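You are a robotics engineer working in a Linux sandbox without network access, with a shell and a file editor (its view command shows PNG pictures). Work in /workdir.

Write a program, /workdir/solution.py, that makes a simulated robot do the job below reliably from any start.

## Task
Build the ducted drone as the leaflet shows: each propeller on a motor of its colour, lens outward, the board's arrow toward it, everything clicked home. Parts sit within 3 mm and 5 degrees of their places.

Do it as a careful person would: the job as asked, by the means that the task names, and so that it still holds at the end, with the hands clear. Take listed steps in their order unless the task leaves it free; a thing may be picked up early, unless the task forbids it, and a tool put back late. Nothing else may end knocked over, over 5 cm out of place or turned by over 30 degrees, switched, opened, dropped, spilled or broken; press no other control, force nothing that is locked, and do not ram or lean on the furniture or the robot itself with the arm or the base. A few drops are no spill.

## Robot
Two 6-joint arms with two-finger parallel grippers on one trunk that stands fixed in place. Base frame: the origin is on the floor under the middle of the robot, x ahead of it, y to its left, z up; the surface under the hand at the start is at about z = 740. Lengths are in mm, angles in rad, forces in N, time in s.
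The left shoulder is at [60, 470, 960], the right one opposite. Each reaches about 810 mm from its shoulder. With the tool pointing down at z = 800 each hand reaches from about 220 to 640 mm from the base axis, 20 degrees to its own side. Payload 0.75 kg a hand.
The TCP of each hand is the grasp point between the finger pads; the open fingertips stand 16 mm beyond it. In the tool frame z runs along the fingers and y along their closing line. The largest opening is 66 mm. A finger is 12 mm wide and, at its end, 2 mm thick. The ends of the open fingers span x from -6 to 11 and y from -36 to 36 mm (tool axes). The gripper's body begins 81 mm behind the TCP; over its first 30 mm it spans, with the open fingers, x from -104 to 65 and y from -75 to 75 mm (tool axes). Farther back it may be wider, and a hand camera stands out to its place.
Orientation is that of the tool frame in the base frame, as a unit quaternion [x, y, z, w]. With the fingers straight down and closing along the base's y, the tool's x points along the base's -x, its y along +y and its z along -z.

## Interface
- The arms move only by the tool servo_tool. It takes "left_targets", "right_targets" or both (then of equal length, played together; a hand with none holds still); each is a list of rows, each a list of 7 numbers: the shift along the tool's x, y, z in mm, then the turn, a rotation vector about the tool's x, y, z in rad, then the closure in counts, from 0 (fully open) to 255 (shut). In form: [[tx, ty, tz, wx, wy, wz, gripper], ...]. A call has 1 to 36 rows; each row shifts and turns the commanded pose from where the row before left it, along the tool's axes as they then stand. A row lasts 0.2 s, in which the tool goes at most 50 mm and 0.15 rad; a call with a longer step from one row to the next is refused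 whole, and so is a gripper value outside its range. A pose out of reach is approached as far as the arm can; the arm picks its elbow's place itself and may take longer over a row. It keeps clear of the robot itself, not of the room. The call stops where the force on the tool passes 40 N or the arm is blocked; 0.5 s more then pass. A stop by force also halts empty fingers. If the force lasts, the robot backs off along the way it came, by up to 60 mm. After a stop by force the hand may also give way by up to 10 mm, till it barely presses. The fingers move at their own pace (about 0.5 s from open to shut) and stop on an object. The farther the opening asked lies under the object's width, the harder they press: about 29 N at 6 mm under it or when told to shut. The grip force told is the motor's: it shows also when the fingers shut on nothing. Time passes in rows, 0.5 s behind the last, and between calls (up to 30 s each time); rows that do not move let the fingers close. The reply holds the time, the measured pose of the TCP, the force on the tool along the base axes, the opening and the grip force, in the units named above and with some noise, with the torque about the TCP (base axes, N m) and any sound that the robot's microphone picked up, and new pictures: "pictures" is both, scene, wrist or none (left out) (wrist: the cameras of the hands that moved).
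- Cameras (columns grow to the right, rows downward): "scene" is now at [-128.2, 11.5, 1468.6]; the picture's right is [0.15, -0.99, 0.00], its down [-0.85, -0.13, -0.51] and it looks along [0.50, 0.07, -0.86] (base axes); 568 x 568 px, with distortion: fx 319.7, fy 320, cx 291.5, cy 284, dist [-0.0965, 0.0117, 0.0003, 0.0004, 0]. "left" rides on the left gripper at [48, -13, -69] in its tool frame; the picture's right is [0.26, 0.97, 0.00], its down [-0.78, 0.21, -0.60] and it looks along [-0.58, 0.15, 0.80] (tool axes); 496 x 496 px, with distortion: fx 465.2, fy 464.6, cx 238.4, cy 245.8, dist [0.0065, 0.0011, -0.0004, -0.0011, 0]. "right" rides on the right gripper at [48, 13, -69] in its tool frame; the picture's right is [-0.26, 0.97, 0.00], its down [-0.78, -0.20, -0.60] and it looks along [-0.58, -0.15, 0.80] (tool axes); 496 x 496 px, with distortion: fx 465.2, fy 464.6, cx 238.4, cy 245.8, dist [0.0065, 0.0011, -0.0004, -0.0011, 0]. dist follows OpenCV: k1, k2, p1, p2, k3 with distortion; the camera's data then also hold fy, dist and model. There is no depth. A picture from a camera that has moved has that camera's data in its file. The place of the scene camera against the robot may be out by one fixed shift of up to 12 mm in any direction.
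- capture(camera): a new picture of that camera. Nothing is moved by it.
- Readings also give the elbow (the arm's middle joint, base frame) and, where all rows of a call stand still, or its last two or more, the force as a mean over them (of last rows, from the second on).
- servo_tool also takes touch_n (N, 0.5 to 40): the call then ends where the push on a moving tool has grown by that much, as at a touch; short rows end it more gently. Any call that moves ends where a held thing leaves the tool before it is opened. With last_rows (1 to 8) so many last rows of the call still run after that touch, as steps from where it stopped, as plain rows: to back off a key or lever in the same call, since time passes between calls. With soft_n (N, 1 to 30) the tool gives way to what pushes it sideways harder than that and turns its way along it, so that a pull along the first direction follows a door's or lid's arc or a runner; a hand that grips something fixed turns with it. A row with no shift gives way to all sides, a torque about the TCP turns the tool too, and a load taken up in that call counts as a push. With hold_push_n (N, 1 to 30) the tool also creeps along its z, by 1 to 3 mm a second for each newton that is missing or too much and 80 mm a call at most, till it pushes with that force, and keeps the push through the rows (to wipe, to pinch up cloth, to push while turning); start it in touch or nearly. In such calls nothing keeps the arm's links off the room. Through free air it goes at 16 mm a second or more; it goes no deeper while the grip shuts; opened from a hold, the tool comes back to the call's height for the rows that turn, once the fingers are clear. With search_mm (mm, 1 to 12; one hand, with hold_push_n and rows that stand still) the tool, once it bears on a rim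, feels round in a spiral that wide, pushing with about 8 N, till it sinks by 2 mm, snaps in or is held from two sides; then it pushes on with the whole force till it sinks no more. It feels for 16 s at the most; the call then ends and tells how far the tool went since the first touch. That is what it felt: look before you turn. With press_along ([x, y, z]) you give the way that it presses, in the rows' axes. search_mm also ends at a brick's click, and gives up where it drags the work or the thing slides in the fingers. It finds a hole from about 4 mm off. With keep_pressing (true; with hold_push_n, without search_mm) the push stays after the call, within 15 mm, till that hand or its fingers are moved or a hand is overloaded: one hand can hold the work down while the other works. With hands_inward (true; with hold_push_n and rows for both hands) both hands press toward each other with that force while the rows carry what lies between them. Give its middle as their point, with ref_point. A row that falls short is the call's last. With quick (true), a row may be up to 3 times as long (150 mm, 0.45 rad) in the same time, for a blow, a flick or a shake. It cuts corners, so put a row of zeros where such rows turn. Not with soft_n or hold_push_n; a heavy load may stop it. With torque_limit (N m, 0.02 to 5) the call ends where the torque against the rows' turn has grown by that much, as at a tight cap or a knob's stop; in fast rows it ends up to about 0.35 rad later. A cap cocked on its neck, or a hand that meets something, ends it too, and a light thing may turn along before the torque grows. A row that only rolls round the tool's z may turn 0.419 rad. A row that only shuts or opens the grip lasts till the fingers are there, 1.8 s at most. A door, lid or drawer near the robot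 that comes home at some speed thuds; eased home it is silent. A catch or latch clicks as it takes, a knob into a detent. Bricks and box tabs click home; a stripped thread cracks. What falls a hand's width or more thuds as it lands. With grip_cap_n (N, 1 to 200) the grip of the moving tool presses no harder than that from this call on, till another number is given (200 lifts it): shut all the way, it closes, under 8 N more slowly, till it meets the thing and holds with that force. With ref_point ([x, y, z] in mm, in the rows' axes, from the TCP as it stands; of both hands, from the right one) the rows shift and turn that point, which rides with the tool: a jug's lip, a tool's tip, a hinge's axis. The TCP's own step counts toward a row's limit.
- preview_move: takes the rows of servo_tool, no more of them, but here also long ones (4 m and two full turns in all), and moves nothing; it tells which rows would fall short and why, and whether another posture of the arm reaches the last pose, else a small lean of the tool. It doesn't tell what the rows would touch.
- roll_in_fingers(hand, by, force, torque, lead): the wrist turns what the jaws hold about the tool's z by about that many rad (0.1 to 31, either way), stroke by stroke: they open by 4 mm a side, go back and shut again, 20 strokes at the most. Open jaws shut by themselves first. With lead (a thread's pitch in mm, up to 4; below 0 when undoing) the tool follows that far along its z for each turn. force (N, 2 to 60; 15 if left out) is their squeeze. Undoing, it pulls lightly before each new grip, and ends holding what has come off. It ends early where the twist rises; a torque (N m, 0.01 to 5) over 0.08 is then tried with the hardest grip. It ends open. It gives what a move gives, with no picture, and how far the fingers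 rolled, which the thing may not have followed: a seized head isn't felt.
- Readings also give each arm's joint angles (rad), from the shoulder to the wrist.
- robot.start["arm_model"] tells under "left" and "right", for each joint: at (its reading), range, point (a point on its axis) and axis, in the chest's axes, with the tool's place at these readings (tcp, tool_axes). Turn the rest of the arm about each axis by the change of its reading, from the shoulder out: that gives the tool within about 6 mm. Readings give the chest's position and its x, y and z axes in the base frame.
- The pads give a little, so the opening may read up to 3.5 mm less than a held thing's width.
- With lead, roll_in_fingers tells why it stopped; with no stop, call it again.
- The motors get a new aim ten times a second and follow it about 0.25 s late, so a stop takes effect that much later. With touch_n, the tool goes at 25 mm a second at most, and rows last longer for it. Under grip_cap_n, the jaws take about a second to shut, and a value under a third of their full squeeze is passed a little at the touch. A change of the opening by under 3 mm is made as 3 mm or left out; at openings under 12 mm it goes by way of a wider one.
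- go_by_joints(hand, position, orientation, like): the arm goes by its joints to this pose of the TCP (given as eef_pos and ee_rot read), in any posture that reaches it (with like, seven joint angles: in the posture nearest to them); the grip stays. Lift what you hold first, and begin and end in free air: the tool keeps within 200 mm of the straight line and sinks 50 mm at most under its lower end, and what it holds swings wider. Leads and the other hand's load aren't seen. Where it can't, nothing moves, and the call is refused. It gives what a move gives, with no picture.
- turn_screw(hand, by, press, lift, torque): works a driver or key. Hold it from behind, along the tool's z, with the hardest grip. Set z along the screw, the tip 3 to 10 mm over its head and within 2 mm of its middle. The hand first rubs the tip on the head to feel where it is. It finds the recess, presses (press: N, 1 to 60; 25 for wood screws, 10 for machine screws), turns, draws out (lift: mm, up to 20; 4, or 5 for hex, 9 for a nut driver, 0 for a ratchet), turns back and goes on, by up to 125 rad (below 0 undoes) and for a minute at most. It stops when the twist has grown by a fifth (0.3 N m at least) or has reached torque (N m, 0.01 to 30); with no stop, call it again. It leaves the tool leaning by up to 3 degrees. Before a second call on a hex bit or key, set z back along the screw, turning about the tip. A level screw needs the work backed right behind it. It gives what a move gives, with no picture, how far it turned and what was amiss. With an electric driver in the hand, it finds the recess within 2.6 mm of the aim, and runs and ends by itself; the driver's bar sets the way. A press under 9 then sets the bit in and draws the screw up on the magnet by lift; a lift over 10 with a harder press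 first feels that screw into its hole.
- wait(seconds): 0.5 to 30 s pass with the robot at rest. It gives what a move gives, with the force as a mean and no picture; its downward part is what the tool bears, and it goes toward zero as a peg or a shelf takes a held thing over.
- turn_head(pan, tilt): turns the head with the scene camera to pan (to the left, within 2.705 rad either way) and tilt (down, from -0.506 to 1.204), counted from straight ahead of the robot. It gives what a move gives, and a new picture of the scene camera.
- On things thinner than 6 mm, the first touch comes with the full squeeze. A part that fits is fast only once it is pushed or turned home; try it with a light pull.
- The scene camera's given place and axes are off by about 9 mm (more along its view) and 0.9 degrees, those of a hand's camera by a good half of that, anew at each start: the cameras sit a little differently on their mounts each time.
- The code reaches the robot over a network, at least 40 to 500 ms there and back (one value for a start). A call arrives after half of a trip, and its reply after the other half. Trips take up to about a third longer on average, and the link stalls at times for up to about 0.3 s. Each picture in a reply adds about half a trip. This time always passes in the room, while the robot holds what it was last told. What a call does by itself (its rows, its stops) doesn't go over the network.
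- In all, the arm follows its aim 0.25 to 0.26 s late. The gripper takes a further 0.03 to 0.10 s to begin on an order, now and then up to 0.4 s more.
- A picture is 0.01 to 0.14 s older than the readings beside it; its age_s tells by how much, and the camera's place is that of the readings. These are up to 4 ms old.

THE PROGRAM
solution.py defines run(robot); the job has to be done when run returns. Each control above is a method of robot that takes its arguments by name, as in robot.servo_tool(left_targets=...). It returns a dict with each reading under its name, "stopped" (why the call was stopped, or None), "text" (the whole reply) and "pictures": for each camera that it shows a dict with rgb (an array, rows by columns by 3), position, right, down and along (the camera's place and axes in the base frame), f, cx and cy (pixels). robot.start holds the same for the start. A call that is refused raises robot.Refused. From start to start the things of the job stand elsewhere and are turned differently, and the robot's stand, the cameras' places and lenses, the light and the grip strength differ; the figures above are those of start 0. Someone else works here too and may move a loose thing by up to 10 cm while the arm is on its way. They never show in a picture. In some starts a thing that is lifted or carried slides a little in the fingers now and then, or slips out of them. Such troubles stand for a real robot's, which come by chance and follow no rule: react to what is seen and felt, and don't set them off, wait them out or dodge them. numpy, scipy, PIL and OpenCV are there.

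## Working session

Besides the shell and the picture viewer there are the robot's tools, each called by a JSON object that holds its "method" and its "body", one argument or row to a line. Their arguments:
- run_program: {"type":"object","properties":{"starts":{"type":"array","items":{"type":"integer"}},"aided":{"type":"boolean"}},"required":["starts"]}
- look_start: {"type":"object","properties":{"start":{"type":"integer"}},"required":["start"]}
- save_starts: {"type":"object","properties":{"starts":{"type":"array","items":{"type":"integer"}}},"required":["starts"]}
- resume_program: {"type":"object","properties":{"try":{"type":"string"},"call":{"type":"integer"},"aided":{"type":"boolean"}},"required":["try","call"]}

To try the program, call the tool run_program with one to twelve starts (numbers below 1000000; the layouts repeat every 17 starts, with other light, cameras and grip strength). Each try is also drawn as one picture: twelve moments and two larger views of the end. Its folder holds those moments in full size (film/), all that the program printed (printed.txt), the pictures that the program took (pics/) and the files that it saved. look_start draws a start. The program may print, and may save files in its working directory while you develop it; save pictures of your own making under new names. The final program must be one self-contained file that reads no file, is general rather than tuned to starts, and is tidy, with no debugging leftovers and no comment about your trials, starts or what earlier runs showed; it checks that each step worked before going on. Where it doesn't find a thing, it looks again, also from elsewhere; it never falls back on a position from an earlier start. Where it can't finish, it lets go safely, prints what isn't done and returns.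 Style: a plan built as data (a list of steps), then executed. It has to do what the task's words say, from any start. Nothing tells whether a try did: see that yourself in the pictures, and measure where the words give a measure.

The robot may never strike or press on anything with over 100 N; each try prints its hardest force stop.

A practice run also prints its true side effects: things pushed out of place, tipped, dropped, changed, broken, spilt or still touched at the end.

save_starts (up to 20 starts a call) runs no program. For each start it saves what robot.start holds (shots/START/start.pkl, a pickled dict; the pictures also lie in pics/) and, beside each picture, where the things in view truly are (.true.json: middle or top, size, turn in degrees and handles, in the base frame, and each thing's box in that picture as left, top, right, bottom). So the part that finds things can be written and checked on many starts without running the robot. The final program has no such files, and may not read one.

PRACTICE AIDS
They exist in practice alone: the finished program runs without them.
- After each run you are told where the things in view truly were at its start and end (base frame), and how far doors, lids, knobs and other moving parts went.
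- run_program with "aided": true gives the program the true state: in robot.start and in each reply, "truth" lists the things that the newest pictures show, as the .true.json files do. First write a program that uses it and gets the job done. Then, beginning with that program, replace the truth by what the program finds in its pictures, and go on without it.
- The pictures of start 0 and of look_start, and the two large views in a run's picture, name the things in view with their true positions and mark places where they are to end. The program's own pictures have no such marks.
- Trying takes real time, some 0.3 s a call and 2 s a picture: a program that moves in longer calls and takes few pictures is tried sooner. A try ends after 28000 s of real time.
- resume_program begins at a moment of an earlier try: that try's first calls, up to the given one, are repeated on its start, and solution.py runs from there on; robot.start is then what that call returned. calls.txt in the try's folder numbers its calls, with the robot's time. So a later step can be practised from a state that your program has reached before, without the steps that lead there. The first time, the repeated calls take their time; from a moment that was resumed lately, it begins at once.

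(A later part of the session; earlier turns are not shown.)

```bash
cd /workdir && cat src/e_world.py src/c_s_kinds.py
```

```text
# ====================================================================== seeing
CELL, GOOD_SHARE, TUMBLED = 2.5, 0.72, spread((9, 9, 7), (6, 6, 7))
GRID = np.stack(np.meshgrid(np.arange(150, 800, CELL), np.arange(-620, 620, CELL), indexing='ij'), -1)


def plan_view(eye, image, height):
    """A picture's map as seen from straight above at a height; NaN outside the picture."""
    points = apply(inv(eye.camera), np.dstack([GRID, np.full(GRID.shape[:2], height)]))
    pixels = np.where(points[..., 2:] > 50, eye.picture.project(points), -9).astype(np.float32)
    return cv2.remap(image.astype(np.float32), pixels[..., 0], pixels[..., 1], cv2.INTER_LINEAR, borderValue=np.nan)


def blurred(image, mm):
    return ndimage.gaussian_filter(np.nan_to_num(image), mm / CELL, truncate=2.5)


def on_level(eye, pixel, height):
    """Where the line of sight through a pixel meets a height."""
    camera = eye.camera
    ray = camera[:3, :3] @ eye.picture.rays(pixel)
    return camera[:3, 3] + ray * (height - camera[2, 3]) / ray[2]


class World:
    """All that is known of the things and of where the hands and cameras truly are."""

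    def __init__(self, robot):
        self.beliefs = beliefs = Filter()
        self.head = Head(robot, beliefs)
        self.left, self.right = Arm(robot, 'left', beliefs), Arm(robot, 'right', beliefs)
        self.arms, self.edge, self.clicks_due = (self.right, self.left), None, 0
        kinds = {'parts tray': PARTS_TRAY, 'duct tray': DUCT_TRAY, 'chassis': CHASSIS,
                 **{f'duct {n}': DUCT for n in (1, 2, 3, 4)},
                 'battery': BATTERY, 'flight board': BOARD, 'nose camera': CAMERA, 'canopy': CANOPY, 'antenna': ANTENNA,
                 **{f'pink propeller {n}': PROPELLERS[PINK] for n in (1, 2)},
                 **{f'green propeller {n}': PROPELLERS[GREEN] for n in (1, 2)}}
        self.things = {name: Thing(name, kind, beliefs) for name, kind in kinds.items()}
        self.chassis, self.trays = self.things['chassis'], (self.things['parts tray'], self.things['duct tray'])

    def known(self, *but):
        """The things whose places are known; what is mounted counts as a part of the chassis."""
        return [thing for thing in self.things.values()
                if thing.guess is not None and thing.base is None and thing not in but]

    @property
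    def clicks(self):
        return self.left.clicks + self.right.clicks

    def held(self, arm):
        return next((thing for thing in self.known() if thing.holder is arm), None)

    def empty_arms(self):
        return [arm for arm in self.arms if self.held(arm) is None]

    def mount(self, thing, seat):
        """Make a part one with the chassis."""
        thing.base, thing.guess, self.clicks_due = self.chassis, seat, self.clicks
        self.left.pops, self.right.pops = [], []
        self.chassis.mesh = join([self.chassis.mesh, thing.mesh.moved(seat)])
        self.chassis.cloud = np.vstack([self.chassis.cloud, apply(seat, thing.cloud)])

    def loosened(self):
        """The mounted parts that were nearest to a hand when something was heard to pop out."""
        pops = self.left.pops + self.right.pops
        mounted = [thing for thing in self.things.values() if thing.base and thing.kind is not BOARD]
        return sorted(mounted, key=lambda thing: thing.distance(pops))[:3] if pops else []

    def orient_tray(self):
        """The parts tray's rim looks the same from both ends; the parts on its stands tell which end is which."""
        tray = self.trays[0]
        served = np.array([thing.middle for thing in self.known() if thing.kind.stand])
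        if tray.guess is not None and len(served) and apply(inv(tray.pose), served)[:, 0].mean() > 0:
            tray.guess = tray.guess @ flat(degrees=180)

    def floor(self, point):
        """The height of the table or tray under a point."""
        for tray in self.trays:
            if tray.guess is not None and (np.abs(apply(inv(tray.pose), point)) < tray.mesh.points.max(0))[:2].all():
                return TABLE + 5
        return TABLE

    def scenery(self, eye, but):
        """All that is known, but for one thing, as a camera should see it."""
        view = inv(eye.camera)
        things = [thing for thing in self.known() + [self.left.fingers, self.right.fingers] if thing is not but]
        return Layer(eye.picture, [thing.mesh.moved(view @ thing.pose) for thing in things
                                   if in_view(apply(view, thing.middle), 1.3 * thing.kind.radius, eye.picture)])

    def compare(self, eye, thing, scenery, tries=1, enough=GOOD_SHARE):
        """Fit a thing to a picture near its expected pose: the fit, how odd it is, and a function to accept it."""
        view, middle, picture = inv(eye.camera), thing.middle, eye.picture
        about, expected = apply(view, middle), view @ thing.pose
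        H = self.beliefs.rows(thing.slopes(middle)) - self.beliefs.rows(eye.camera_slopes(middle))
        H = np.kron(np.eye(2), view[:3, :3]) @ H
        grain = 0.07 + 0.4 * length(about) / picture.focal[0]
        slant = 1.5 * grain / min(thing.kind.radius, 60)
        noise = spread(np.degrees(slant), (grain, grain, 0.4 * slant * length(about)))
        doubt = H @ self.beliefs.P @ H.T + noise

        def oddness(one):
            off = twist(one.pose @ inv(expected), about)
            return off @ np.linalg.solve(doubt, off)

        fits = []
        for start in first_guesses(thing.mesh, scenery, expected, doubt, about)[:tries]:
            fits.append(fit(thing.mesh, scenery, expected, doubt, about, start))
            if fits[-1].share > enough and oddness(fits[-1]) < 9:
                break
        result = max(fits, key=lambda one: one.merit - 0.3 * oddness(one))

        def residual():
            return twist(result.pose @ inv(thing.pose) @ eye.camera, about)

        def accept():
            before = self.beliefs[thing.name][3:].copy()
            self.beliefs.update(H, noise, result.info, residual)
            self.beliefs.recast(thing.name, [(thing.name, lever(np.eye(3), before, self.beliefs[thing.name][3:]))])
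            thing.eye = eye

        DEBUG.update(thing=thing, result=result, odd=oddness(result), res=residual())  # dev
        return result, oddness(result), accept

    def track(self, eye, thing, leeways=((3, 3), (9, 12))):
        """Refine a thing's pose from the newest picture, allowing for more and more of a move.

        True if it is seen, False if it is missing, None if too little of it would show. Less is allowed for where
        another eye saw it last, since a move would then be taken for an error of one eye against the other.
        """
        beliefs, scenery = self.beliefs, self.scenery(eye, thing)
        showing = np.count_nonzero(Outline(thing.mesh.moved(inv(eye.camera) @ thing.pose), scenery, 3.5).sign)
        if showing < 10:
            return None
        before, options, again = beliefs.P.copy(), [], eye in (thing.eye, thing.holder)
        for i, leeway in enumerate([(0, 0), *leeways][:3 if again else 2]):
            self.allow_move(thing, *leeway)
            if i and eye is not self.head and thing.holder is not eye:
                eye.allow_flex()
            result, oddness, accept = self.compare(eye, thing, scenery, tries=4)
            report(eye, 'track')  # dev
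            sturdy = result.hits > 150 or (again and thing is self.chassis)
            needed = 0.5 + 0.05 * i if i else 0.3 if thing.holder else 0.4 if sturdy else 0.5
            if result.share > needed and result.hits >= 10 and oddness < (30 if again else 20):
                options.append((result.share - 0.07 * i * i - 0.008 * oddness, beliefs.P.copy(), accept))
                if result.share > GOOD_SHARE:
                    break
        beliefs.P = before
        if options:
            _, beliefs.P, accept = max(options, key=lambda option: option[0])
            accept()
            thing.confirmed = True
        return bool(options) or (None if showing < 25 else False)

    def mistrust(self, eye):
        """An arm has missed a thing where this other eye saw it: forget how the eyes were found to agree."""
        note('MISTRUST', getattr(eye, 'side', 'head'))  # dev
        for one in (self.head,) + self.arms * (eye in self.arms):
            one.mistrust([thing for thing in self.known() if thing.eye is one and thing.holder is None])

    def calibrate(self, arm):
        """Find where a hand's camera truly sits, from how it sees the open fingers."""
        result, _, accept = self.compare(arm, arm.fingers, self.scenery(arm, arm.fingers), tries=25, enough=0.97)
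        report(arm, 'calibrate')  # dev
        if result.share > 0.6:
            accept()

    def allow_move(self, thing, degrees, mm):
        """Allow for a thing having slid on its support, or between the fingers that hold it."""
        if thing.holder:
            doubt = spread(degrees * np.array([0.3, 1, 0.4]), mm * np.array([0.5, 0.1, 0.5]))
        else:
            tilt = thing.kind.tilt * min(mm / 3, 1)
            doubt = spread((tilt, tilt, degrees), (mm, mm, tilt))
        self.beliefs.loosen(thing.name, doubt)

    def spots(self, eye, thing, near):
        """Places where a thing's colour shows and nothing known explains it, the likeliest first."""
        kind, picture, height, scenery = thing.kind, eye.picture, TABLE + 15, self.scenery(eye, thing)

        def covered(materials, margin):
            return ndimage.binary_dilation(plan_view(eye, scenery.mask(materials), height) > 0, iterations=margin)

        if kind.colour in HUES:
            alike = [c for c in HUES if abs((HUES[c][0] - HUES[kind.colour][0] + 180) % 360 - 180) < 30]
            image = plan_view(eye, picture.likeness(kind.colour), height) * ~covered(alike, 3)
        else:
            shade = plan_view(eye, picture.likeness(PLAIN), height)
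            light = shade > np.nanpercentile(np.r_[shade[40:200].ravel(), 0], 75) - 0.3
            shade -= blurred(shade * light, 90) / (blurred(1.0 * light, 90) + 1e-3)
            if kind.colour == WHITE:
                tray = covered([SLATE], 1) & np.isfinite(shade)
                grey = np.median(np.r_[shade[tray & ~covered([BLACK], 2)], -0.6])
                on_tray = ndimage.binary_erosion(tray, iterations=3) * (1 - shade / grey - 0.35) / 0.35
                on_table = ~covered([SLATE, BLACK], 5) * (shade > -0.45) * (np.abs(shade) - 0.03) / 0.1
                image = np.clip(on_tray + on_table, 0, 1) * (plan_view(eye, picture.vivid, height) < 0.25)
            else:
                image = np.clip((-shade - 0.25) / 0.3, 0, 1) * ~covered([SLATE], 5)
        response = blurred(image, 0.6 * kind.blob) - blurred(image, 1.3 * kind.blob)
        peaks = (response == ndimage.maximum_filter(response, int(1.5 * kind.blob / CELL) | 1)) & (response > 0.012)
        promise = np.sqrt(response[peaks]) / (1 + (np.linalg.norm(GRID[peaks] - near[:2], axis=1) / 260) ** 4)
        return [np.r_[GRID[peaks][i], height] for i in np.argsort(-promise)[:6] if promise[i] > 0.1 * promise.max()]

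    def guesses(self, eye, thing, scenery, spot, rests, lift):
        """The likeliest poses of a thing at a spot of the picture, out of all turns and the given ways of lying."""
        kind, picture, view = thing.kind, eye.picture, inv(eye.camera)
        pixel, scale = picture.project(apply(view, spot)), picture.focal[0] / length(apply(view, spot))
        floor = TABLE if thing in self.trays else self.floor(spot)
        floor += max(lift, 0.7 * kind.stand * (floor > TABLE))
        reach = 0.7 * kind.blob + (18 if kind.colour == WHITE else 4)
        step, trials = np.clip(np.degrees(10 / (scale * kind.radius)), 6, 15), []
        for rest in rests:
            period = kind.period if rest[2, 2] > 0.99 else 360
            for yaw in np.linspace(0, period, max(round(period / step), 1), endpoint=False):
                T = pose(rz(np.radians(yaw)) @ rest)
                anchor = apply(T, kind.anchor)
                height = floor + anchor[2] - apply(T, kind.mesh.points)[:, 2].min()
                T[:3, 3] = on_level(eye, pixel, height) - anchor
                shift, score = Outline(thing.mesh.moved(view @ T), scenery, 3).best_shift(scale * reach)
                T[:3, 3] = on_level(eye, pixel + shift, height) - anchor
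                trials.append((score, T))
        twins = [other.middle for other in self.known(thing) if other.kind.colour == kind.colour]
        return [T for score, T in sorted(trials, key=lambda trial: -trial[0])[:5]
                if score > 0.15 and all(length(apply(T, kind.middle) - twin) > 12 for twin in twins)]

    def choose(self, eye, thing, scenery, guesses, doubt):
        """Of several poses, the one that fits best after a little shifting and turning: its fit and the pose."""
        kind, options = thing.kind, []
        for T in guesses:
            thing.put(T, doubt)
            result = self.compare(eye, thing, scenery)[0]
            found = eye.camera @ result.pose
            pixel = eye.picture.project(apply(result.pose, kind.middle))
            T = flat(degrees=np.degrees(rotvec(found[:3, :3] @ T[:3, :3].T)[2])) @ T
            T[:3, 3] += on_level(eye, pixel, thing.middle[2]) - apply(T, kind.middle)
            options.append((result, found if doubt is TUMBLED else T))
            report(eye, '  option')  # dev
        return max(options, key=lambda option: option[0].merit)

    def search(self, eye, thing, spots):
        """Look for a thing at these spots of the newest picture. True if it is found.

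        A part that may have been upset is also looked for on its other faces, and tipped on top of something.
        """
        thing.guess = thing.holder = None
        kind, scenery, options = thing.kind, self.scenery(eye, thing), []
        ways, doubt = [(kind.rests[:1], 0)], kind.doubt
        if thing.upset and thing is not self.chassis and eye is not self.head:
            tipped = [tip @ rest for rest in kind.rests for tip in TIPPED]
            ways, doubt = ways + [(kind.rests[1:], 0), (kind.rests, 20), (tipped, 6)], TUMBLED
        trials = list(itertools.product(ways, spots))
        while trials:
            way, spot = trials.pop(0)
            guesses = self.guesses(eye, thing, scenery, spot, *way)
            if guesses:
                result, T = self.choose(eye, thing, scenery, guesses, doubt)
                middle, (weak, strong) = apply(result.pose, kind.middle), np.linalg.eigvalsh(result.info[3:5, 3:5])
                if (result.share > 0.65 and result.hits > 0.5 * kind.radius * eye.picture.focal[0] / length(middle)
                        and eye.picture.shows(middle, 15) and weak > 0.05 * strong):
                    options.append((result.merit, T))
                    trials = [(ways[0], apply(T, kind.middle))] * (way is not ways[0]) + trials * (result.share < 0.85)
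        if options:
            thing.put(max(options, key=lambda option: option[0])[1], doubt)
            self.tell_turn(eye, thing)
            result, _, accept = self.compare(eye, thing, scenery)
            report(eye, 'found')  # dev
            if result.share > 0.6:
                self.beliefs.loosen(thing.name, spread((0, 0, 60), (300, 300, 0)))
                accept()
                return True
        thing.guess = None
        return False

    def tell_turn(self, eye, thing):
        """Turn a thing that looks much the same from several sides if it fits the picture better so. True if so."""
        if not thing.kind.mistaken:
            return thing.kind is BATTERY and self.tell_side(eye, thing)
        scenery, merits, guess = self.scenery(eye, thing), [], thing.guess
        turned = [guess @ flat(degrees=degrees) for degrees in (0,) + thing.kind.mistaken]
        before = self.beliefs.P.copy()
        self.allow_move(thing, 1, 0.5)
        for thing.guess in turned:
            result = self.compare(eye, thing, scenery)[0]
            painted = Layer(eye.picture, [thing.mesh.moved(result.pose)]).mask([thing.kind.colour]) > 0
            coloured = eye.picture.likeness(thing.kind.colour)[painted].sum()
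            merits.append(result.merit + 40 * coloured / max(painted.sum(), 20))
        best = np.argmax(merits - 2 * np.sign(np.arange(len(merits))))
        thing.guess = turned[best]
        if not best:
            self.beliefs.P = before
        note('   turn', thing.name, np.round(merits))  # dev
        return best > 0

    def tell_side(self, eye, battery):
        """Turn the battery over if the face taken for its top has no print, or the other face has. True if so."""
        picture = eye.picture
        for is_top, T in (True, battery.pose), (False, battery.pose @ BATTERY.over):
            face = inv(eye.camera) @ T
            points = apply(face, LABEL)
            pixels = picture.project(points)
            depth = self.scenery(eye, battery).behind(pixels.reshape(-1, 2))[1].reshape(LABEL.shape[:2])
            shown = (depth > points[..., 2]) & ((pixels > 3) & (pixels < picture.size - 4)).all(-1)
            shown = ndimage.binary_erosion(shown, iterations=3, border_value=1)
            if shown.mean() > 0.4 and (points @ face[:3, 2] / np.linalg.norm(points, axis=2)).mean() < -0.25:
                vivid = sample(picture.vivid, pixels)
                detail = np.abs(vivid - ndimage.gaussian_filter(vivid, 2.5))
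                grain = np.median(detail[shown]) / np.percentile(vivid[shown], 90)
                note('   print', is_top, '%.3f' % grain, '%.2f' % shown.mean())  # dev
                if (grain > 0.04) != is_top:
                    battery.guess = battery.guess @ BATTERY.over
                    return True
        return False

    def measure_edge(self):
        """Find the table's near edge in the scene picture, as x = edge[0] * y + edge[1]."""
        shade = plan_view(self.head, self.head.picture.likeness(PLAIN), TABLE)
        light = ndimage.binary_opening(shade > np.nanpercentile(shade[40:200, 100:-100], 75) - 0.45, np.ones((3, 9)))
        y, x = GRID[0, 120:-120:8, 1], GRID[light.argmax(0), 0, 0][120:-120:8] - CELL / 2
        slope = np.median((x[12:] - x[:-12]) / (y[12:] - y[:-12]))
        self.edge = slope, np.median(x - slope * y)


def in_view(point, radius, picture):
    """Whether a ball, given in the camera's frame, reaches into the picture."""
    return bool((np.abs(point[:2]) - 1.4 * radius < point[2] * picture.size / picture.focal * 0.55).all())


# ====================================================================== kinds of things
class Grasp:
    """A way to hold a part.

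    tip is the fingers' pose in the part's frame, width what they shut on and gap the opening to come with; cost tells
    how poor a choice it is, and skew by how many degrees the pads are askew to the part's sides.
    """

    def __init__(self, tip, width, gap, cost, skew=0):
        self.tip, self.width, self.gap, self.cost, self.skew = tip, width, gap, cost, skew
        self.aside = inv(tip)[1, 3]

    def moved(self, T):
        return Grasp(T @ self.tip, self.width, self.gap, self.cost, self.skew)

    def fits(self, gap):
        """Whether the opening read is that of fingers shut on the part."""
        return max(self.width - 4, 0.4) < gap < self.width + 2.5 + 0.35 * self.skew


def pinches(point, width, yaws, leans, gap=None, cost=0.0, skew=0):
    """Ways to pinch a part from above at a point of it."""
    return [Grasp(pointing_down(np.add(point, (0, 0, 3 * abs(np.sin(np.radians(lean))))), yaw + turn, lean), width,
                  gap or min(width + 20 + skew / 2, 66), cost + 0.3 * abs(lean) - 0.1 * lean + skew, skew)
            for yaw in yaws for turn in {-skew, skew} for lean in leans]


def pressing_at(height):
    """Ways to press with shut fingers on the middle of a part."""
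    return pinches((0, 0, height), 0, ROUND, LEANS, 1)


def along(reach, height, width):
    """Ways to lift an oblong part that are off its middle or askew."""
    return [grasp for x, skew in itertools.product((-reach, 0, reach), (0, 20)) if x or skew
            for grasp in pinches((x, 0, height), width, ENDS, LEANS, None, 10 * bool(x), skew)]


def all_round(size, middle, rests):
    """Ways to lift a box-like part at a point of it when it lies on another face than its underside."""
    holds = []
    for rest in rests:
        long, wide, high = np.abs(rest @ size)
        for yaws, width in (ENDS, wide), (FLANKS, long):
            point = (0, 0, max(high / 2 - 12, 1 - high / 2))
            holds += [grasp.moved(pose(rest.T, middle)) for grasp in pinches(point, width, yaws, LEANS) if width < 50]
    return holds


class Kind:
    """What is known of a kind of thing.

    It is spotted by a blob of its colour that lies at anchor and is about blob mm in radius. It looks the same after
    a turn of period degrees (0: any turn). rests are the ways it may lie, the usual one first; stand is how far above
    the parts tray's floor it is served, and tilt by how many degrees it may lean. mistaken are the turns after which
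    it looks nearly the same. A reversible part has the same shape when it is turned over. It is fitted by one of its
    grasps, moved by one of its holds and pressed home by one of its pushes.
    """

    def __init__(self, mesh, colour=None, blob=0.0, period=360, anchor=None, rests=(np.eye(3),), tilt=1.0, stand=0.0,
                 mistaken=(), reversible=False, grasps=(), holds=(), pushes=()):
        self.mesh, self.colour, self.blob, self.period = mesh, colour, blob, period
        self.rests, self.tilt, self.stand, self.mistaken = rests, tilt, stand, mistaken
        self.grasps, self.holds, self.pushes = list(grasps), list(grasps) + list(holds), list(pushes)
        self.doubt = spread((tilt, tilt, 6), (6, 6, 0.3 + tilt / 2 + stand / 2))
        self.middle = np.array([0, 0, mesh.points[:, 2].max() / 2])
        self.radius = np.linalg.norm(mesh.points - self.middle, axis=1).max()
        self.anchor = self.middle if anchor is None else np.array(anchor, float)
        self.over = pose(rx(np.pi), 2 * self.middle) if reversible else None
        if reversible:
            self.holds += [hold.moved(self.over) for hold in self.holds]


LEANS = (0, 8, 16, 24, 32, 40, -8, -16, -24)
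ROUND, SQUARE, ENDS, FLANKS = range(0, 360, 15), (0, 90, 180, 270), (0, 180), (90, 270)
UPRIGHT, OVER, SIDES, BACK = [np.eye(3)], [rx(np.pi)], [rx(np.pi / 2), rx(-np.pi / 2)], [ry(-np.pi / 2)]
TIPPED = [rz(np.radians(yaw)) @ rx(0.5) @ rz(-np.radians(yaw)) for yaw in range(0, 360, 60)]

FINGERS = Kind(fingers_shape(66))
FINGERS.middle, FINGERS.radius = np.array([0, 0, -10.0]), 30.0
STANDS = [(4, 62, 5, 15), (4, -62, 7, 18)] + [(x, y, 4, 13) for x in (-112, -64) for y in (-52, 52)]
PARTS_TRAY = Kind(tray_shape(145, 110, STANDS), SLATE, 110, 180, tilt=0.1)
DUCT_TRAY = Kind(tray_shape(125, 125), SLATE, 110, 90, tilt=0.1)
CHASSIS = Kind(chassis_shape(), YELLOW, 13, anchor=(NOSE, 0, 12), tilt=0.1, mistaken=(180,),
               grasps=[g for x, y in MOTORS for g in pinches((x, y, 10), 18.4, ROUND, LEANS[:5], 34)])
BOARD = Kind(board_shape(), RED, 15, rests=UPRIGHT + OVER, stand=8, mistaken=(90, 180, 270),
             grasps=pinches((0, 0, 1.0), 29, SQUARE, LEANS),
             holds=all_round((29, 29, 7), (0, 0, 3.5), OVER),
             pushes=pressing_at(5.7))
CAMERA = Kind(camera_shape(), YELLOW, 14, anchor=(0, 0, 15), rests=UPRIGHT + OVER + SIDES + BACK,
              mistaken=(90, 180, 270), grasps=pinches((0, 0, 14), 22, ENDS, LEANS),
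              holds=pinches((4, 0, 13), 28, FLANKS, LEANS, cost=15)
              + all_round((28, 22, 26), (4, 0, 13), OVER + SIDES + BACK),
              pushes=pressing_at(26))
CANOPY = Kind(canopy_shape(), WHITE, 26, 180, anchor=(0, 0, 20), rests=UPRIGHT + OVER + SIDES[:1],
              grasps=pinches((0, 0, 11), 38, ENDS, LEANS),
              holds=along(24, 11, 38)
              + [g for x in (-27, 0, 27) for g in all_round((76, 38, 26), (x, 0, 13), OVER + SIDES)]
              + [g for x in (-30.8, 30.8) for g in pinches((x, 0, 20.5), 2.5, FLANKS, LEANS, 16, 25)],
              pushes=pressing_at(19))
ANTENNA = Kind(antenna_shape(), PURPLE, 10, anchor=(0, 0, 45), rests=[ry(np.radians(87)), np.eye(3)], tilt=8.0,
               grasps=pinches((0, 0, 41), 15.6, ROUND, LEANS),
               holds=[g.moved(flat(degrees=roll) @ pose(ry(np.pi / 2))) for roll in ROUND
                      for x, width, cost in ((-22, 4.4, 0), (-6, 7.6, 20), (-45, 15.6, 20))
                      for g in pinches((x, 0, -3), width, ENDS, LEANS[:3] + (-8, -16), width + 13, cost)],
               pushes=pressing_at(55))
PROPELLERS = {colour: Kind(propeller_shape(colour, hand), colour, 22, 180, tilt=2.0, stand=8,
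                           grasps=pinches((0, 0, 2), 10.7, ENDS, LEANS, 30),
                           holds=[g for x in (-19, 19) for g in pinches((x, 0, 1), 12.6, ENDS, LEANS, 26, 20)]
                           + pinches((0, 0, 2), 10.7, ENDS, LEANS, 22, skew=20)
                           + pinches((0, 0, 3), 10.7, ENDS, LEANS, 18, 15),
                           pushes=pressing_at(9))
              for colour, hand in ((PINK, -1), (GREEN, 1))}
DUCT = Kind(duct_shape(), BLUE, 43, 0,
            grasps=[g for yaw in ROUND
                    for g in pinches(rz(np.radians(yaw)) @ (41.5, 0, 14), 3, (yaw - 90, yaw + 90), LEANS, 18)],
            pushes=pinches((0, 0, 12), 20, ROUND, LEANS[:3], 66))
BATTERY = Kind(battery_shape(), RED, 22, 180, anchor=(0, 0, 16), rests=UPRIGHT + SIDES[:1], reversible=True,
               grasps=pinches((0, 0, 12), 30, ENDS, LEANS) + pinches((0, 0, 12), 58, FLANKS, LEANS, cost=15),
               holds=along(17, 12, 30) + all_round((58, 30, 24), (0, 0, 12), SIDES[:1]),
               pushes=pressing_at(24))
```

```bash
cd /workdir && cat src/f_choosing.py src/h_job.py
```

```text
# ====================================================================== choosing grasps and places
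Transfer = namedtuple('Transfer', 'cost arm grasp target')
NO_TRANSFER = Transfer(np.inf, None, None, None)


def room(tip, grasp, gap, points):
    """Roughly how far the nearest of these points is from the hand, leaving out what lies between the pads."""
    x, y, z = apply(inv(tip), points).T
    y, back = np.abs(y), -z
    finger = np.max([x - 5 - 0.2 * back, 0.94 * (-x - 5 - 0.36 * back),
                     0.91 * (y - gap / 2 - 1.7 - 0.45 * back), 2 * z + 2], axis=0)
    finger = np.where(y < grasp.width / 2 + 2, np.maximum(finger, 58 - back), finger)
    camera = np.max([x - 64, -x - 34, y - 75, 66 - back], axis=0)
    body = np.max([x - 64, -x - 107, y - 75, 97 - back], axis=0)
    return min(finger.min(initial=99), min(camera.min(initial=99), body.min(initial=99)) / 2.5)


@functools.lru_cache
def hand_cloud(gap):
    """Points all over a hand, in its own frame."""
    camera, body = box(20, 22, -100, -68, PLAIN).at(44), box(85, 75, -160, -97, PLAIN).at(-22)
    return join([fingers_shape(gap), camera, body]).cloud()


def leaves_room(hold, grasps):
    """Whether the other hand could take a part by one of these grasps while it is held so."""
    hand = apply(hold.tip, hand_cloud(hold.width))
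    return any(room(grasp.tip, grasp, grasp.gap, hand) > 2.5 for grasp in grasps)


def crowding(tip, grasp, gap, points):
    """The cost of a hand being close to the table or to these points."""
    corners = [(64, 0, -66), (64, 75, -97), (64, -75, -97), (-107, 75, -97), (-107, -75, -97)]
    table = apply(tip, corners)[:, 2].min() - TABLE
    free = min(room(tip, grasp, gap, points[np.abs(points - tip[:3, 3]).max(1) < 170]), table / 3)
    return np.inf if free < -4 else 3 * max(4 - free, 0) ** 2 + 300 * (free < -0.5)


def stooping(tips):
    """The cost of the body or the wrist of a hand at these poses being as low as the things on the table."""
    corners = [(x, y, z, 1) for x in (-107, 64) for y in (-75, 75) for z in (-97, -130)] + [(0, 0, -290, 1)]
    heights = tips[..., 2, :] @ np.transpose(corners) - TABLE
    free = np.minimum(heights[..., :-1].min(-1), heights[..., -1] - 70)
    return np.where(free < 70, np.inf, np.clip(100 - free, 0, None) / 3)


def tips_of(grasps):
    return np.array([grasp.tip for grasp in grasps])


def effort(arm, poses, grasps):
    """The cost of each grasp of a part at each of these poses, for the arm alone.

    A thin wall that curves toward the hand's camera is seen edge on, which tells little of where the part is.
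    """
    tips = np.array(poses)[:, None] @ tips_of(grasps)
    edge_on = [grasp.width < 5 and grasp.aside * arm.mount[1, 3] > 200 for grasp in grasps]
    costs = arm.strain(tips) + 0.3 * arm.strain(raised(tips, 60)) + 30 * np.array(edge_on)
    return np.where(tips[..., 2, 2] > -0.7, np.inf, costs)


def grasp_costs(grasps):
    return np.array([grasp.cost for grasp in grasps])


def release_gap(grasp):
    return min(grasp.width + 11, 66)


class Chooser:
    """Chooses grasps, hands and places from what the world knows."""

    def __init__(self, world):
        self.world = world

    def obstacles(self, *but):
        """Points all over the things on the table."""
        return np.vstack([apply(thing.pose, thing.cloud) for thing in self.world.known(*but) if thing.holder is None])

    def transfer(self, thing, grasps, targets, extra=(0,), without=None):
        """The best empty hand, grasp and target for taking a thing from where it is to one of these poses.

        extra is a further cost for each target, or for each target and grasp.
        """
        points, best, arms = self.obstacles(thing, without), NO_TRANSFER, self.world.empty_arms()
        if not (len(arms) and len(grasps) and len(targets)):
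            return best
        here = np.vstack([points, apply(thing.pose, thing.cloud)]) if thing.kind is CHASSIS else points
        costs = np.array([effort(arm, [thing.pose], grasps) + effort(arm, targets, grasps) for arm in arms])
        costs += np.reshape(extra, (len(extra), -1))
        costs += grasp_costs(grasps) + [8 * thing.tried.count(grasp) for grasp in grasps]
        for g in np.nonzero(np.isfinite(costs).any((0, 1)))[0]:
            costs[..., g] += crowding(thing.pose @ grasps[g].tip, grasps[g], grasps[g].gap, here)
        for a, t, g in np.transpose(np.unravel_index(np.argsort(costs, axis=None)[:3000], costs.shape)):
            if costs[a, t, g] >= best.cost:
                break
            cost = costs[a, t, g] + crowding(targets[t] @ grasps[g].tip, grasps[g], release_gap(grasps[g]), points)
            if cost < best.cost:
                best = Transfer(cost, arms[a], grasps[g], targets[t])
        return best

    def pushing(self, thing):
        """The best way to press on a part. The motors' aim then lies beyond the hand, yet must clear the base."""
        aims = flat(-12, 0, -25) @ thing.pose @ tips_of(thing.kind.pushes)
        return self.transfer(thing, thing.kind.pushes, [thing.pose], [10 * np.clip(8 - base_room(aims), 0, None)])

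    def placing(self, thing, targets, extra=0.0):
        """The best of these poses for the hand that holds a thing to take it to."""
        arm, points = thing.holder, self.obstacles(thing)
        grasp = Grasp(inv(thing.local), arm.grasp.width, release_gap(arm.grasp), 0)
        costs, best = effort(arm, targets, [grasp])[:, 0] + extra, NO_TRANSFER
        for i in np.argsort(costs)[:60]:
            if costs[i] < best.cost:
                cost = costs[i] + crowding(targets[i] @ grasp.tip, grasp, grasp.gap, points)
                best = min(best, Transfer(cost, arm, grasp, targets[i]), key=lambda transfer: transfer.cost)
        return best

    def meeting(self, thing, giver, taker, seats):
        """Where in the air one hand should hold out a part, and by which grasp the other takes it on to a seat."""
        held, grasps = inv(thing.local), thing.kind.grasps
        hand = apply(held, hand_cloud(giver.gap))
        clash = np.array([room(grasp.tip, grasp, grasp.gap, hand) for grasp in grasps])
        clash = np.where(clash < 1.5, np.inf, np.clip(12 - clash, 0, None) * 2) + grasp_costs(grasps)
        clash += effort(taker, seats, grasps).min(0)
        grasps, clash = [grasps[i] for i in np.argsort(clash)[:60]], np.sort(clash)[:60]
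        poses = np.array([pose(rz(np.radians(toward)) @ ry(np.radians(tilt)) @ rz(np.radians(roll)), place)
                          for place in itertools.product((260, 330), (-70, 0, 70), (TABLE + 130, TABLE + 190))
                          for toward in range(0, 360, 20) for tilt in (30, 45, 60, 75, 90) for roll in ROUND])

        def reaching(arm, tips):
            strain = arm.strain(tips) + arm.strain(tips @ flat(z=-65))
            return strain + stooping(tips) + 8 * np.abs(tips[..., 2, 2] + 0.75)

        giving = reaching(giver, poses @ held) + (poses[:, 2, 3] - TABLE) / 10
        poses, giving = poses[np.argsort(giving)[:4000]], np.sort(giving)[:4000]
        costs = giving[:, None] + reaching(taker, poses[:, None] @ tips_of(grasps)) + clash
        p, g = np.unravel_index(np.argmin(costs), costs.shape)
        return Transfer(costs[p, g], taker, grasps[g], poses[p]) if np.isfinite(costs[p, g]) else NO_TRANSFER

    def clear_height(self, load, start, goal):
        """How high the fingertips must be for a load to pass over everything between two poses."""
        points, a, b = self.obstacles(load), start[:2, 3], goal[:2, 3]
        share = np.clip((points[:, :2] - a) @ (b - a) / (length(b - a) ** 2 + 1e-6), 0, 1)
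        near = np.linalg.norm(points[:, :2] - a - share[:, None] * (b - a), axis=1) < 2 * load.kind.radius + 30
        hang = max(tip[2, 3] - apply(tip @ load.local, load.cloud)[:, 2].min() for tip in (start, goal))
        return points[near, 2].max(initial=TABLE + 33) + 22 + max(hang, 0)

    def free_map(self, things):
        """For each cell of the plan view, the distance to the nearest of these things or to the table's edge."""
        taken = GRID[..., 0] < self.world.edge[0] * GRID[..., 1] + self.world.edge[1] - 12
        for thing in things:
            points = thing.cloud[thing.cloud[:, 2] > 6] if thing in self.world.trays else thing.cloud
            taken[cells(apply(thing.pose, points))] = True
        return ndimage.distance_transform_edt(~taken) * CELL

    def rest_places(self, thing, avoid=()):
        """Poses round about the trays in which a thing could be put down clear of everything, and the cost of each."""
        world, kind = self.world, thing.kind
        free = self.free_map(world.known(thing))
        for point in avoid:
            free = np.minimum(free, np.linalg.norm(GRID - point[:2], axis=2) - 45)
        x, y, _ = np.vstack([apply(tray.pose, tray.cloud) for tray in world.trays]).T
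        low = np.array([world.edge[1] + 25, y.min() - 140]) + kind.radius
        high = x.max(), y.max() + 140 - kind.radius
        spots, free = GRID[::8, ::8].reshape(-1, 2), free[::8, ::8].ravel() - kind.radius
        costs = np.linalg.norm(spots - thing.middle[:2], axis=1) / 30 + np.clip(30 - free, 0, None)
        reaches = np.array([np.linalg.norm(spots - arm.shoulder[:2], axis=1) for arm in world.arms])
        costs += np.abs(reaches - 440).min(0) / 10
        costs[(free < 6) | ((spots < low) | (spots > high)).any(1)] = np.inf
        up = -thing.local[2, :3] if thing.holder else thing.pose[2, :3]
        rolls = kind is ANTENNA and abs(up[2]) < 0.7
        ups = np.array([sign * rest[2] for rest in kind.rests for sign in (1, -1)])
        level = pose(righting(up * (1, 1, 0) if rolls else ups[np.argmax(ups @ up)]))
        level[:3, 3] = -apply(level, kind.middle) * (1, 1, 0) - apply(level, kind.mesh.points)[:, 2].min() * UP
        chosen = [i for i in np.argsort(costs)[:60] if costs[i] < np.inf]
        poses = [flat(*spots[i], world.floor(np.r_[spots[i], TABLE]), yaw) @ level
                 for i in chosen for yaw in range(0, 360, 30)]
        return poses, np.repeat(costs[chosen], 12)

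    def taking(self, thing, seats, without=None):
        """The best way to take a part: toward its seats if it stands upright, else just up into the air."""
        kind = thing.kind
        if thing.pose[2, 2] > 0.7:
            return self.transfer(thing, kind.grasps, seats, without=without)
        holds = [hold for hold in kind.holds if (thing.pose @ hold.tip)[2, 2] < -0.7 and leaves_room(hold, kind.grasps)]
        return self.transfer(thing, holds, [raised(thing.pose, 60)], without=without)

    def clearing(self, thing, avoid):
        """The best way to put a thing down away from these points."""
        return self.transfer(thing, thing.kind.holds, *self.rest_places(thing, avoid))

    def detour(self, thing, seats):
        """The best way to put a thing down where a hand can take it on to one of its seats."""
        poses, costs = self.rest_places(thing)
        grasps = thing.kind.grasps
        if not poses or thing.pose[2, 2] < 0.7:
            return self.transfer(thing, thing.kind.holds, poses, costs + 40)
        onward = [(effort(arm, poses, grasps) + effort(arm, seats, grasps).min(0) + grasp_costs(grasps)).min(1)
                  for arm in self.world.arms]
        return self.transfer(thing, thing.kind.holds, poses, costs + np.min(onward, axis=0))

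    def preparation(self, thing, seats):
        """What to move first, and how, so that a part is easier to take: the part itself or a neighbour."""
        options = [(thing, self.detour(thing, seats))]
        for other in self.world.known(thing, self.world.chassis, *self.world.trays):
            if length(other.middle - thing.middle) < other.kind.radius + thing.kind.radius + 70:
                cost = self.taking(thing, seats, without=other).cost
                if cost < 60:
                    away = self.clearing(other, [thing.middle])
                    options.append((other, away._replace(cost=away.cost + cost)))
        return min(options, key=lambda option: option[1].cost)

    def awkwardness(self, poses):
        """How hard the drone would be to build with the chassis at each of these poses."""
        right, left = self.world.arms

        def stretch(arm, point):
            out = np.linalg.norm((poses @ np.r_[point, 0, 1])[:, :2] - arm.shoulder[:2], axis=1)
            return np.clip(out - 560, 0, None) / 20 + np.clip(out - 640, 0, None) ** 2 / 100

        cost = sum(stretch(right, motor) + 0.7 * stretch(left, motor) for motor in MOTORS)
        cost += 2 * stretch(left, (TAIL, 0))
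        for kind, x, z in (BOARD, 0, DECK), (CAMERA, NOSE, DECK), (CANOPY, 0, DECK), (BATTERY, 0, POCKET):
            costs = effort(right, poses @ flat(x, z=z), kind.grasps) + grasp_costs(kind.grasps)
            cost += np.minimum(costs.min(1), 80)
        return cost

    def workplace(self):
        """Where to slide the chassis: the transfer, how much easier it makes the work, and what lies in the way."""
        world, chassis = self.world, self.world.chassis
        (x, y), yaw = chassis.middle[:2], heading(chassis.pose[:3, 0])
        turns = yaw + np.arange(-45, 46, 15)
        goals = np.array(list(itertools.product(range(280, 480, 10), range(-150, 150, 10), turns)))
        loose = [thing for thing in world.known(chassis, *world.trays) if length(thing.middle - chassis.middle) < 400]
        steps = np.linspace(0, 1, 15)[:, None, None] * (goals - (x, y, yaw)) + (x, y, yaw)
        centres = np.array([complex(*centre) for centre in (*MOTORS, (35, 0), (-35, 0))])
        turned = np.exp(1j * np.radians(steps[..., 2:])) * centres
        discs = np.stack([steps[..., :1] + turned.real, steps[..., 1:2] + turned.imag], -1)

        def clearance(things):
            free = self.free_map(things)[cells(discs)].min(2) - 43
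            return np.minimum(free[-1], (free + np.maximum(8 - free[0], 0) * np.linspace(1, 0, 15)[:, None]).min(0))

        free, blocked = clearance(world.trays), [(thing, clearance([thing]) < 5) for thing in loose]
        usable = np.nonzero(free > 5)[0]
        poses = np.array([flat(a, b, TABLE, turn) for a, b, turn in goals[usable]] + [chassis.pose])
        costs = self.awkwardness(poses)
        extra = np.clip(18 - free, 0, None) * 0.6 + np.abs(goals[:, 2] - yaw) / 15 + sum(15 * hit for _, hit in blocked)
        extra = extra[usable]
        best = np.argsort(costs[:-1] + extra)[:40]
        if not len(best):
            return NO_TRANSFER, 0.0, [], []
        transfer = self.transfer(chassis, CHASSIS.grasps, poses[best], 2 * (costs[best] + extra[best]))
        if transfer.arm is None:
            return transfer, 0.0, [], []
        i = best[np.argmin(np.abs(poses[best] - transfer.target).sum((1, 2)))]
        swept = discs[:, usable[i]].reshape(-1, 2)
        note('workplace', describe(transfer.target), transfer.arm.side, 'cost %.0f from %.0f free %.0f' % (costs[i], costs[-1], free[usable[i]]))  # dev
        return transfer, costs[-1] - costs[i], [thing for thing, hit in blocked if hit[usable[i]]], swept

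    def viewpoint(self, arm, point, distance):
        """A pose in which the hand's camera has a point in the middle of its picture, or None."""
        offset = arm.mount[:3, 3] + distance * arm.mount[:3, 2]
        leans, tips = [], []
        for yaw, lean in itertools.product(range(0, 360, 15), (-12, 0, 12, 24)):
            tip = pointing_down(point, yaw, lean) @ flat(*-offset)
            leans.append(abs(lean + 6) / 3)
            tips.append(raised(tip, max(TABLE + 85 - tip[2, 3], 0)))
        costs = arm.strain(np.array(tips)) + leans + 3 * np.abs(arm.solve(np.array(tips))[:, 5])
        return tips[np.nanargmin(costs)] if np.isfinite(costs).any() else None


def cells(points):
    """The indices in the plan view of these points."""
    index = np.clip(np.round((points[..., :2] - GRID[0, 0]) / CELL).astype(int), 0, np.array(GRID.shape[:2]) - 1)
    return index[..., 0], index[..., 1]


# ====================================================================== the job
class Builder(Hands):
    """The steps of the job. Each can be begun again after a setback."""

    def survey(self):
        """Find the trays, the chassis and as many of the parts as show."""
        world = self.world
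        for arm in world.arms:
            world.calibrate(arm)
            arm.jump(self.home(arm))
        self.overview()
        world.measure_edge()
        parts_tray, duct_tray = world.trays
        blue = world.spots(world.head, world.things['duct 1'], duct_tray.last)
        duct_tray.last = np.median(blue or [duct_tray.last], axis=0)
        for thing in duct_tray, world.chassis, parts_tray:
            if not self.found_from_overview(thing):
                self.locate(thing)
        for thing in world.things.values():
            if thing.guess is None:
                thing.last = (duct_tray if thing.kind is DUCT else parts_tray).middle
                self.found_from_overview(thing)
        world.orient_tray()

    def place_chassis(self):
        """Slide the chassis to where both hands can work on it, if that is worth the while."""
        chassis = self.world.chassis
        self.locate(chassis)
        transfer, gain, blockers, swept = self.chooser.workplace()
        if gain > 15:
            for thing in blockers:
                self.carry(thing, self.chooser.clearing(thing, swept))
            self.slide(transfer)
        chassis.last = chassis.middle

    def seats(self, seat):
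        """The poses in which a part may end."""
        return self.world.chassis.pose @ np.array([seat.pose @ flat(degrees=turn) for turn in seat.turns])

    def fetch(self, thing, seat):
        """Get a part into a hand, after moving it or a neighbour to a better place if need be."""
        taking = self.chooser.taking(thing, self.seats(seat))
        note('taking', thing.name, taking.cost, taking.arm and taking.arm.side)  # dev
        if taking.cost > 60:
            first, move = self.chooser.preparation(thing, self.seats(seat))
            note('  prepare', first.name, move.cost, move.arm and describe(move.target))  # dev
            if move.cost < taking.cost:
                self.carry(first, move)
                taking = self.chooser.taking(thing, self.seats(seat))
        if taking.arm is None:
            self.view(thing.middle, 150)
            thing.lose()
            raise Setback(f'no hand can take the {thing.name}')
        self.pick(taking.arm, thing, taking.grasp)

    def fit(self, name, seat):
        """Take a part, put it into its seat, press it home and check it."""
        world = self.world
        thing, chassis = world.things[name], world.chassis
        for arm in world.arms:
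            if world.held(arm) not in (None, thing):
                self.set_aside(arm)
        if chassis.guess is None or length((chassis.middle - chassis.last)[:2]) > 25:
            self.place_chassis()
        self.locate(thing)
        lies_in = self.lies_in(thing, seat, LOOSE)
        if thing.clicks is None or not lies_in:
            thing.clicks = max(world.clicks, world.clicks_due)
        if not lies_in:
            if thing.holder is None:
                self.fetch(thing, seat)
            if thing.holder.grasp not in thing.kind.grasps:
                self.hand_over(thing, self.seats(seat))
            arm = thing.holder
            target = self.chooser.placing(thing, self.seats(seat)).target
            if target is None:
                self.set_aside(arm)
                raise Setback(f'the hand cannot take the {name} to its seat as it holds it')
            self.insert(arm, thing, seat._replace(pose=inv(chassis.pose) @ target))
            if not self.clicked(thing):
                self.press(arm, thing.middle, (11, 17, 23) if seat.clicks and thing.kind is not DUCT else (7,))
            self.let_go(arm)
        if (seat.clicks or lies_in) and not self.clicked(thing):
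            self.push_home(thing, seat)
        self.check(thing, seat)
        for other in world.loosened():
            if seat.clicks and not self.clicked(thing):
                self.push_home(other)
        if seat.clicks and not self.clicked(thing):
            raise Setback(f'the {name} did not click')
        world.mount(thing, self.nearest(thing, seat).pose)

    def check(self, thing, seat):
        """See that a part is in its seat, in the picture taken on letting go or else in a better one."""
        world, height = self.world, 3.5 if seat.clicks else 2
        if self.clicked(thing):
            thing.put(world.chassis.pose @ self.nearest(thing, seat).pose, spread((1, 1, 4), 1), source=world.chassis)
        for arm in world.arms:
            if (arm.sees(thing.middle, 40) and world.track(arm, world.chassis) and world.track(arm, thing)
                    and self.lies_in(thing, seat, height)):
                note('  checked', self.misfit(thing, self.nearest(thing, seat)) * DEG)  # dev
                return
        world.allow_move(thing, 1, 1)
        self.see(self.view(thing.middle, 150), world.chassis, thing)
        note('  checked again', self.misfit(thing, self.nearest(thing, seat)) * DEG)  # dev
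        if not self.lies_in(thing, seat, height):
            raise Setback(f'the {thing.name} is not in its seat')

    def recover(self):
        """After a setback: find out what the hands still hold, and lift them clear."""
        for arm in self.world.arms:
            arm.look()
            thing = self.world.held(arm)
            if thing and not arm.grasp.fits(arm.gap):
                thing.lose()
                thing = arm.grasp = None
            if thing and self.clicked(thing):
                self.let_go(arm)
            if thing is None and arm.closure == 255:
                arm.relax()
                arm.set_gap(min(arm.gap + 12, 66))
            arm.move(*self.above(arm, arm.tip, TABLE + 70) or [arm.tip], speed=8, still=1, look=True)

    def clear_hands(self):
        """Put down what the hands still hold and take them away from the work."""
        for arm in self.world.arms:
            if self.world.held(arm):
                with contextlib.suppress(Setback):
                    self.locate(self.world.chassis)
                self.set_aside(arm)
            self.park(arm)

    def attempt(self, title, action, arguments):
        """Carry out a step, beginning it again after each setback, now and then empty-handed. True if it is done."""
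        note('STEP', title, 'time %.0f' % (CALLS[-1][2]['time'] if CALLS else 0))  # dev
        for number in range(ATTEMPTS):
            try:
                if number:
                    self.recover()
                if number in (3, 6):
                    self.clear_hands()
                action(self, *arguments)
                return True
            except Exception as trouble:
                note('SETBACK', trouble, '' if isinstance(trouble, Setback) else traceback.format_exc())  # dev
                print(len(CALLS), end=' ')  # dev
                print(f'Setback on the way to {title}: {trouble}')
        return False


ATTEMPTS = 8
PROPELLER_NAMES = 'pink propeller 1', 'green propeller 1', 'green propeller 2', 'pink propeller 2'
PLAN = [
    ('look over the table', Builder.survey, ()),
    ('slide the chassis within easy reach', Builder.place_chassis, ()),
    ('fit the flight board', Builder.fit, ('flight board', Seat(flat(z=DECK), 11, (0,), False))),
    ('fit the nose camera', Builder.fit, ('nose camera', Seat(flat(NOSE, z=DECK), 5.2, (0,), True))),
    ('fit the canopy', Builder.fit, ('canopy', Seat(flat(z=DECK), 11, ENDS, True))),
    ('fit the antenna', Builder.fit, ('antenna', Seat(flat(TAIL, z=DECK), 9, ROUND, True))),
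    *[(f'fit {name}', Builder.fit, (name, Seat(flat(*motor, BELL_TOP), 7, ROUND, True)))
      for name, motor in zip(PROPELLER_NAMES, MOTORS)],
    *[(f'fit duct {n}', Builder.fit, (f'duct {n}', Seat(flat(*motor, DECK), 6, ROUND, True, (14, 0))))
      for n, motor in enumerate(MOTORS, 1)],
    ('fit the battery', Builder.fit, ('battery', Seat(flat(z=POCKET), 7.2, ENDS, True))),
]


def run(robot):
    """Carry out the plan step by step, as far as it goes, and tell what is left undone."""
    builder, steps = Builder(robot), list(PLAN)
    OPT['b'] = builder  # dev
    while steps and builder.attempt(*steps[0]):
        steps.pop(0)
    builder.attempt('clear the hands', Builder.clear_hands, ())
    print('Not done: ' + '; '.join(title for title, _, _ in steps) if steps else 'The drone is built.')
```

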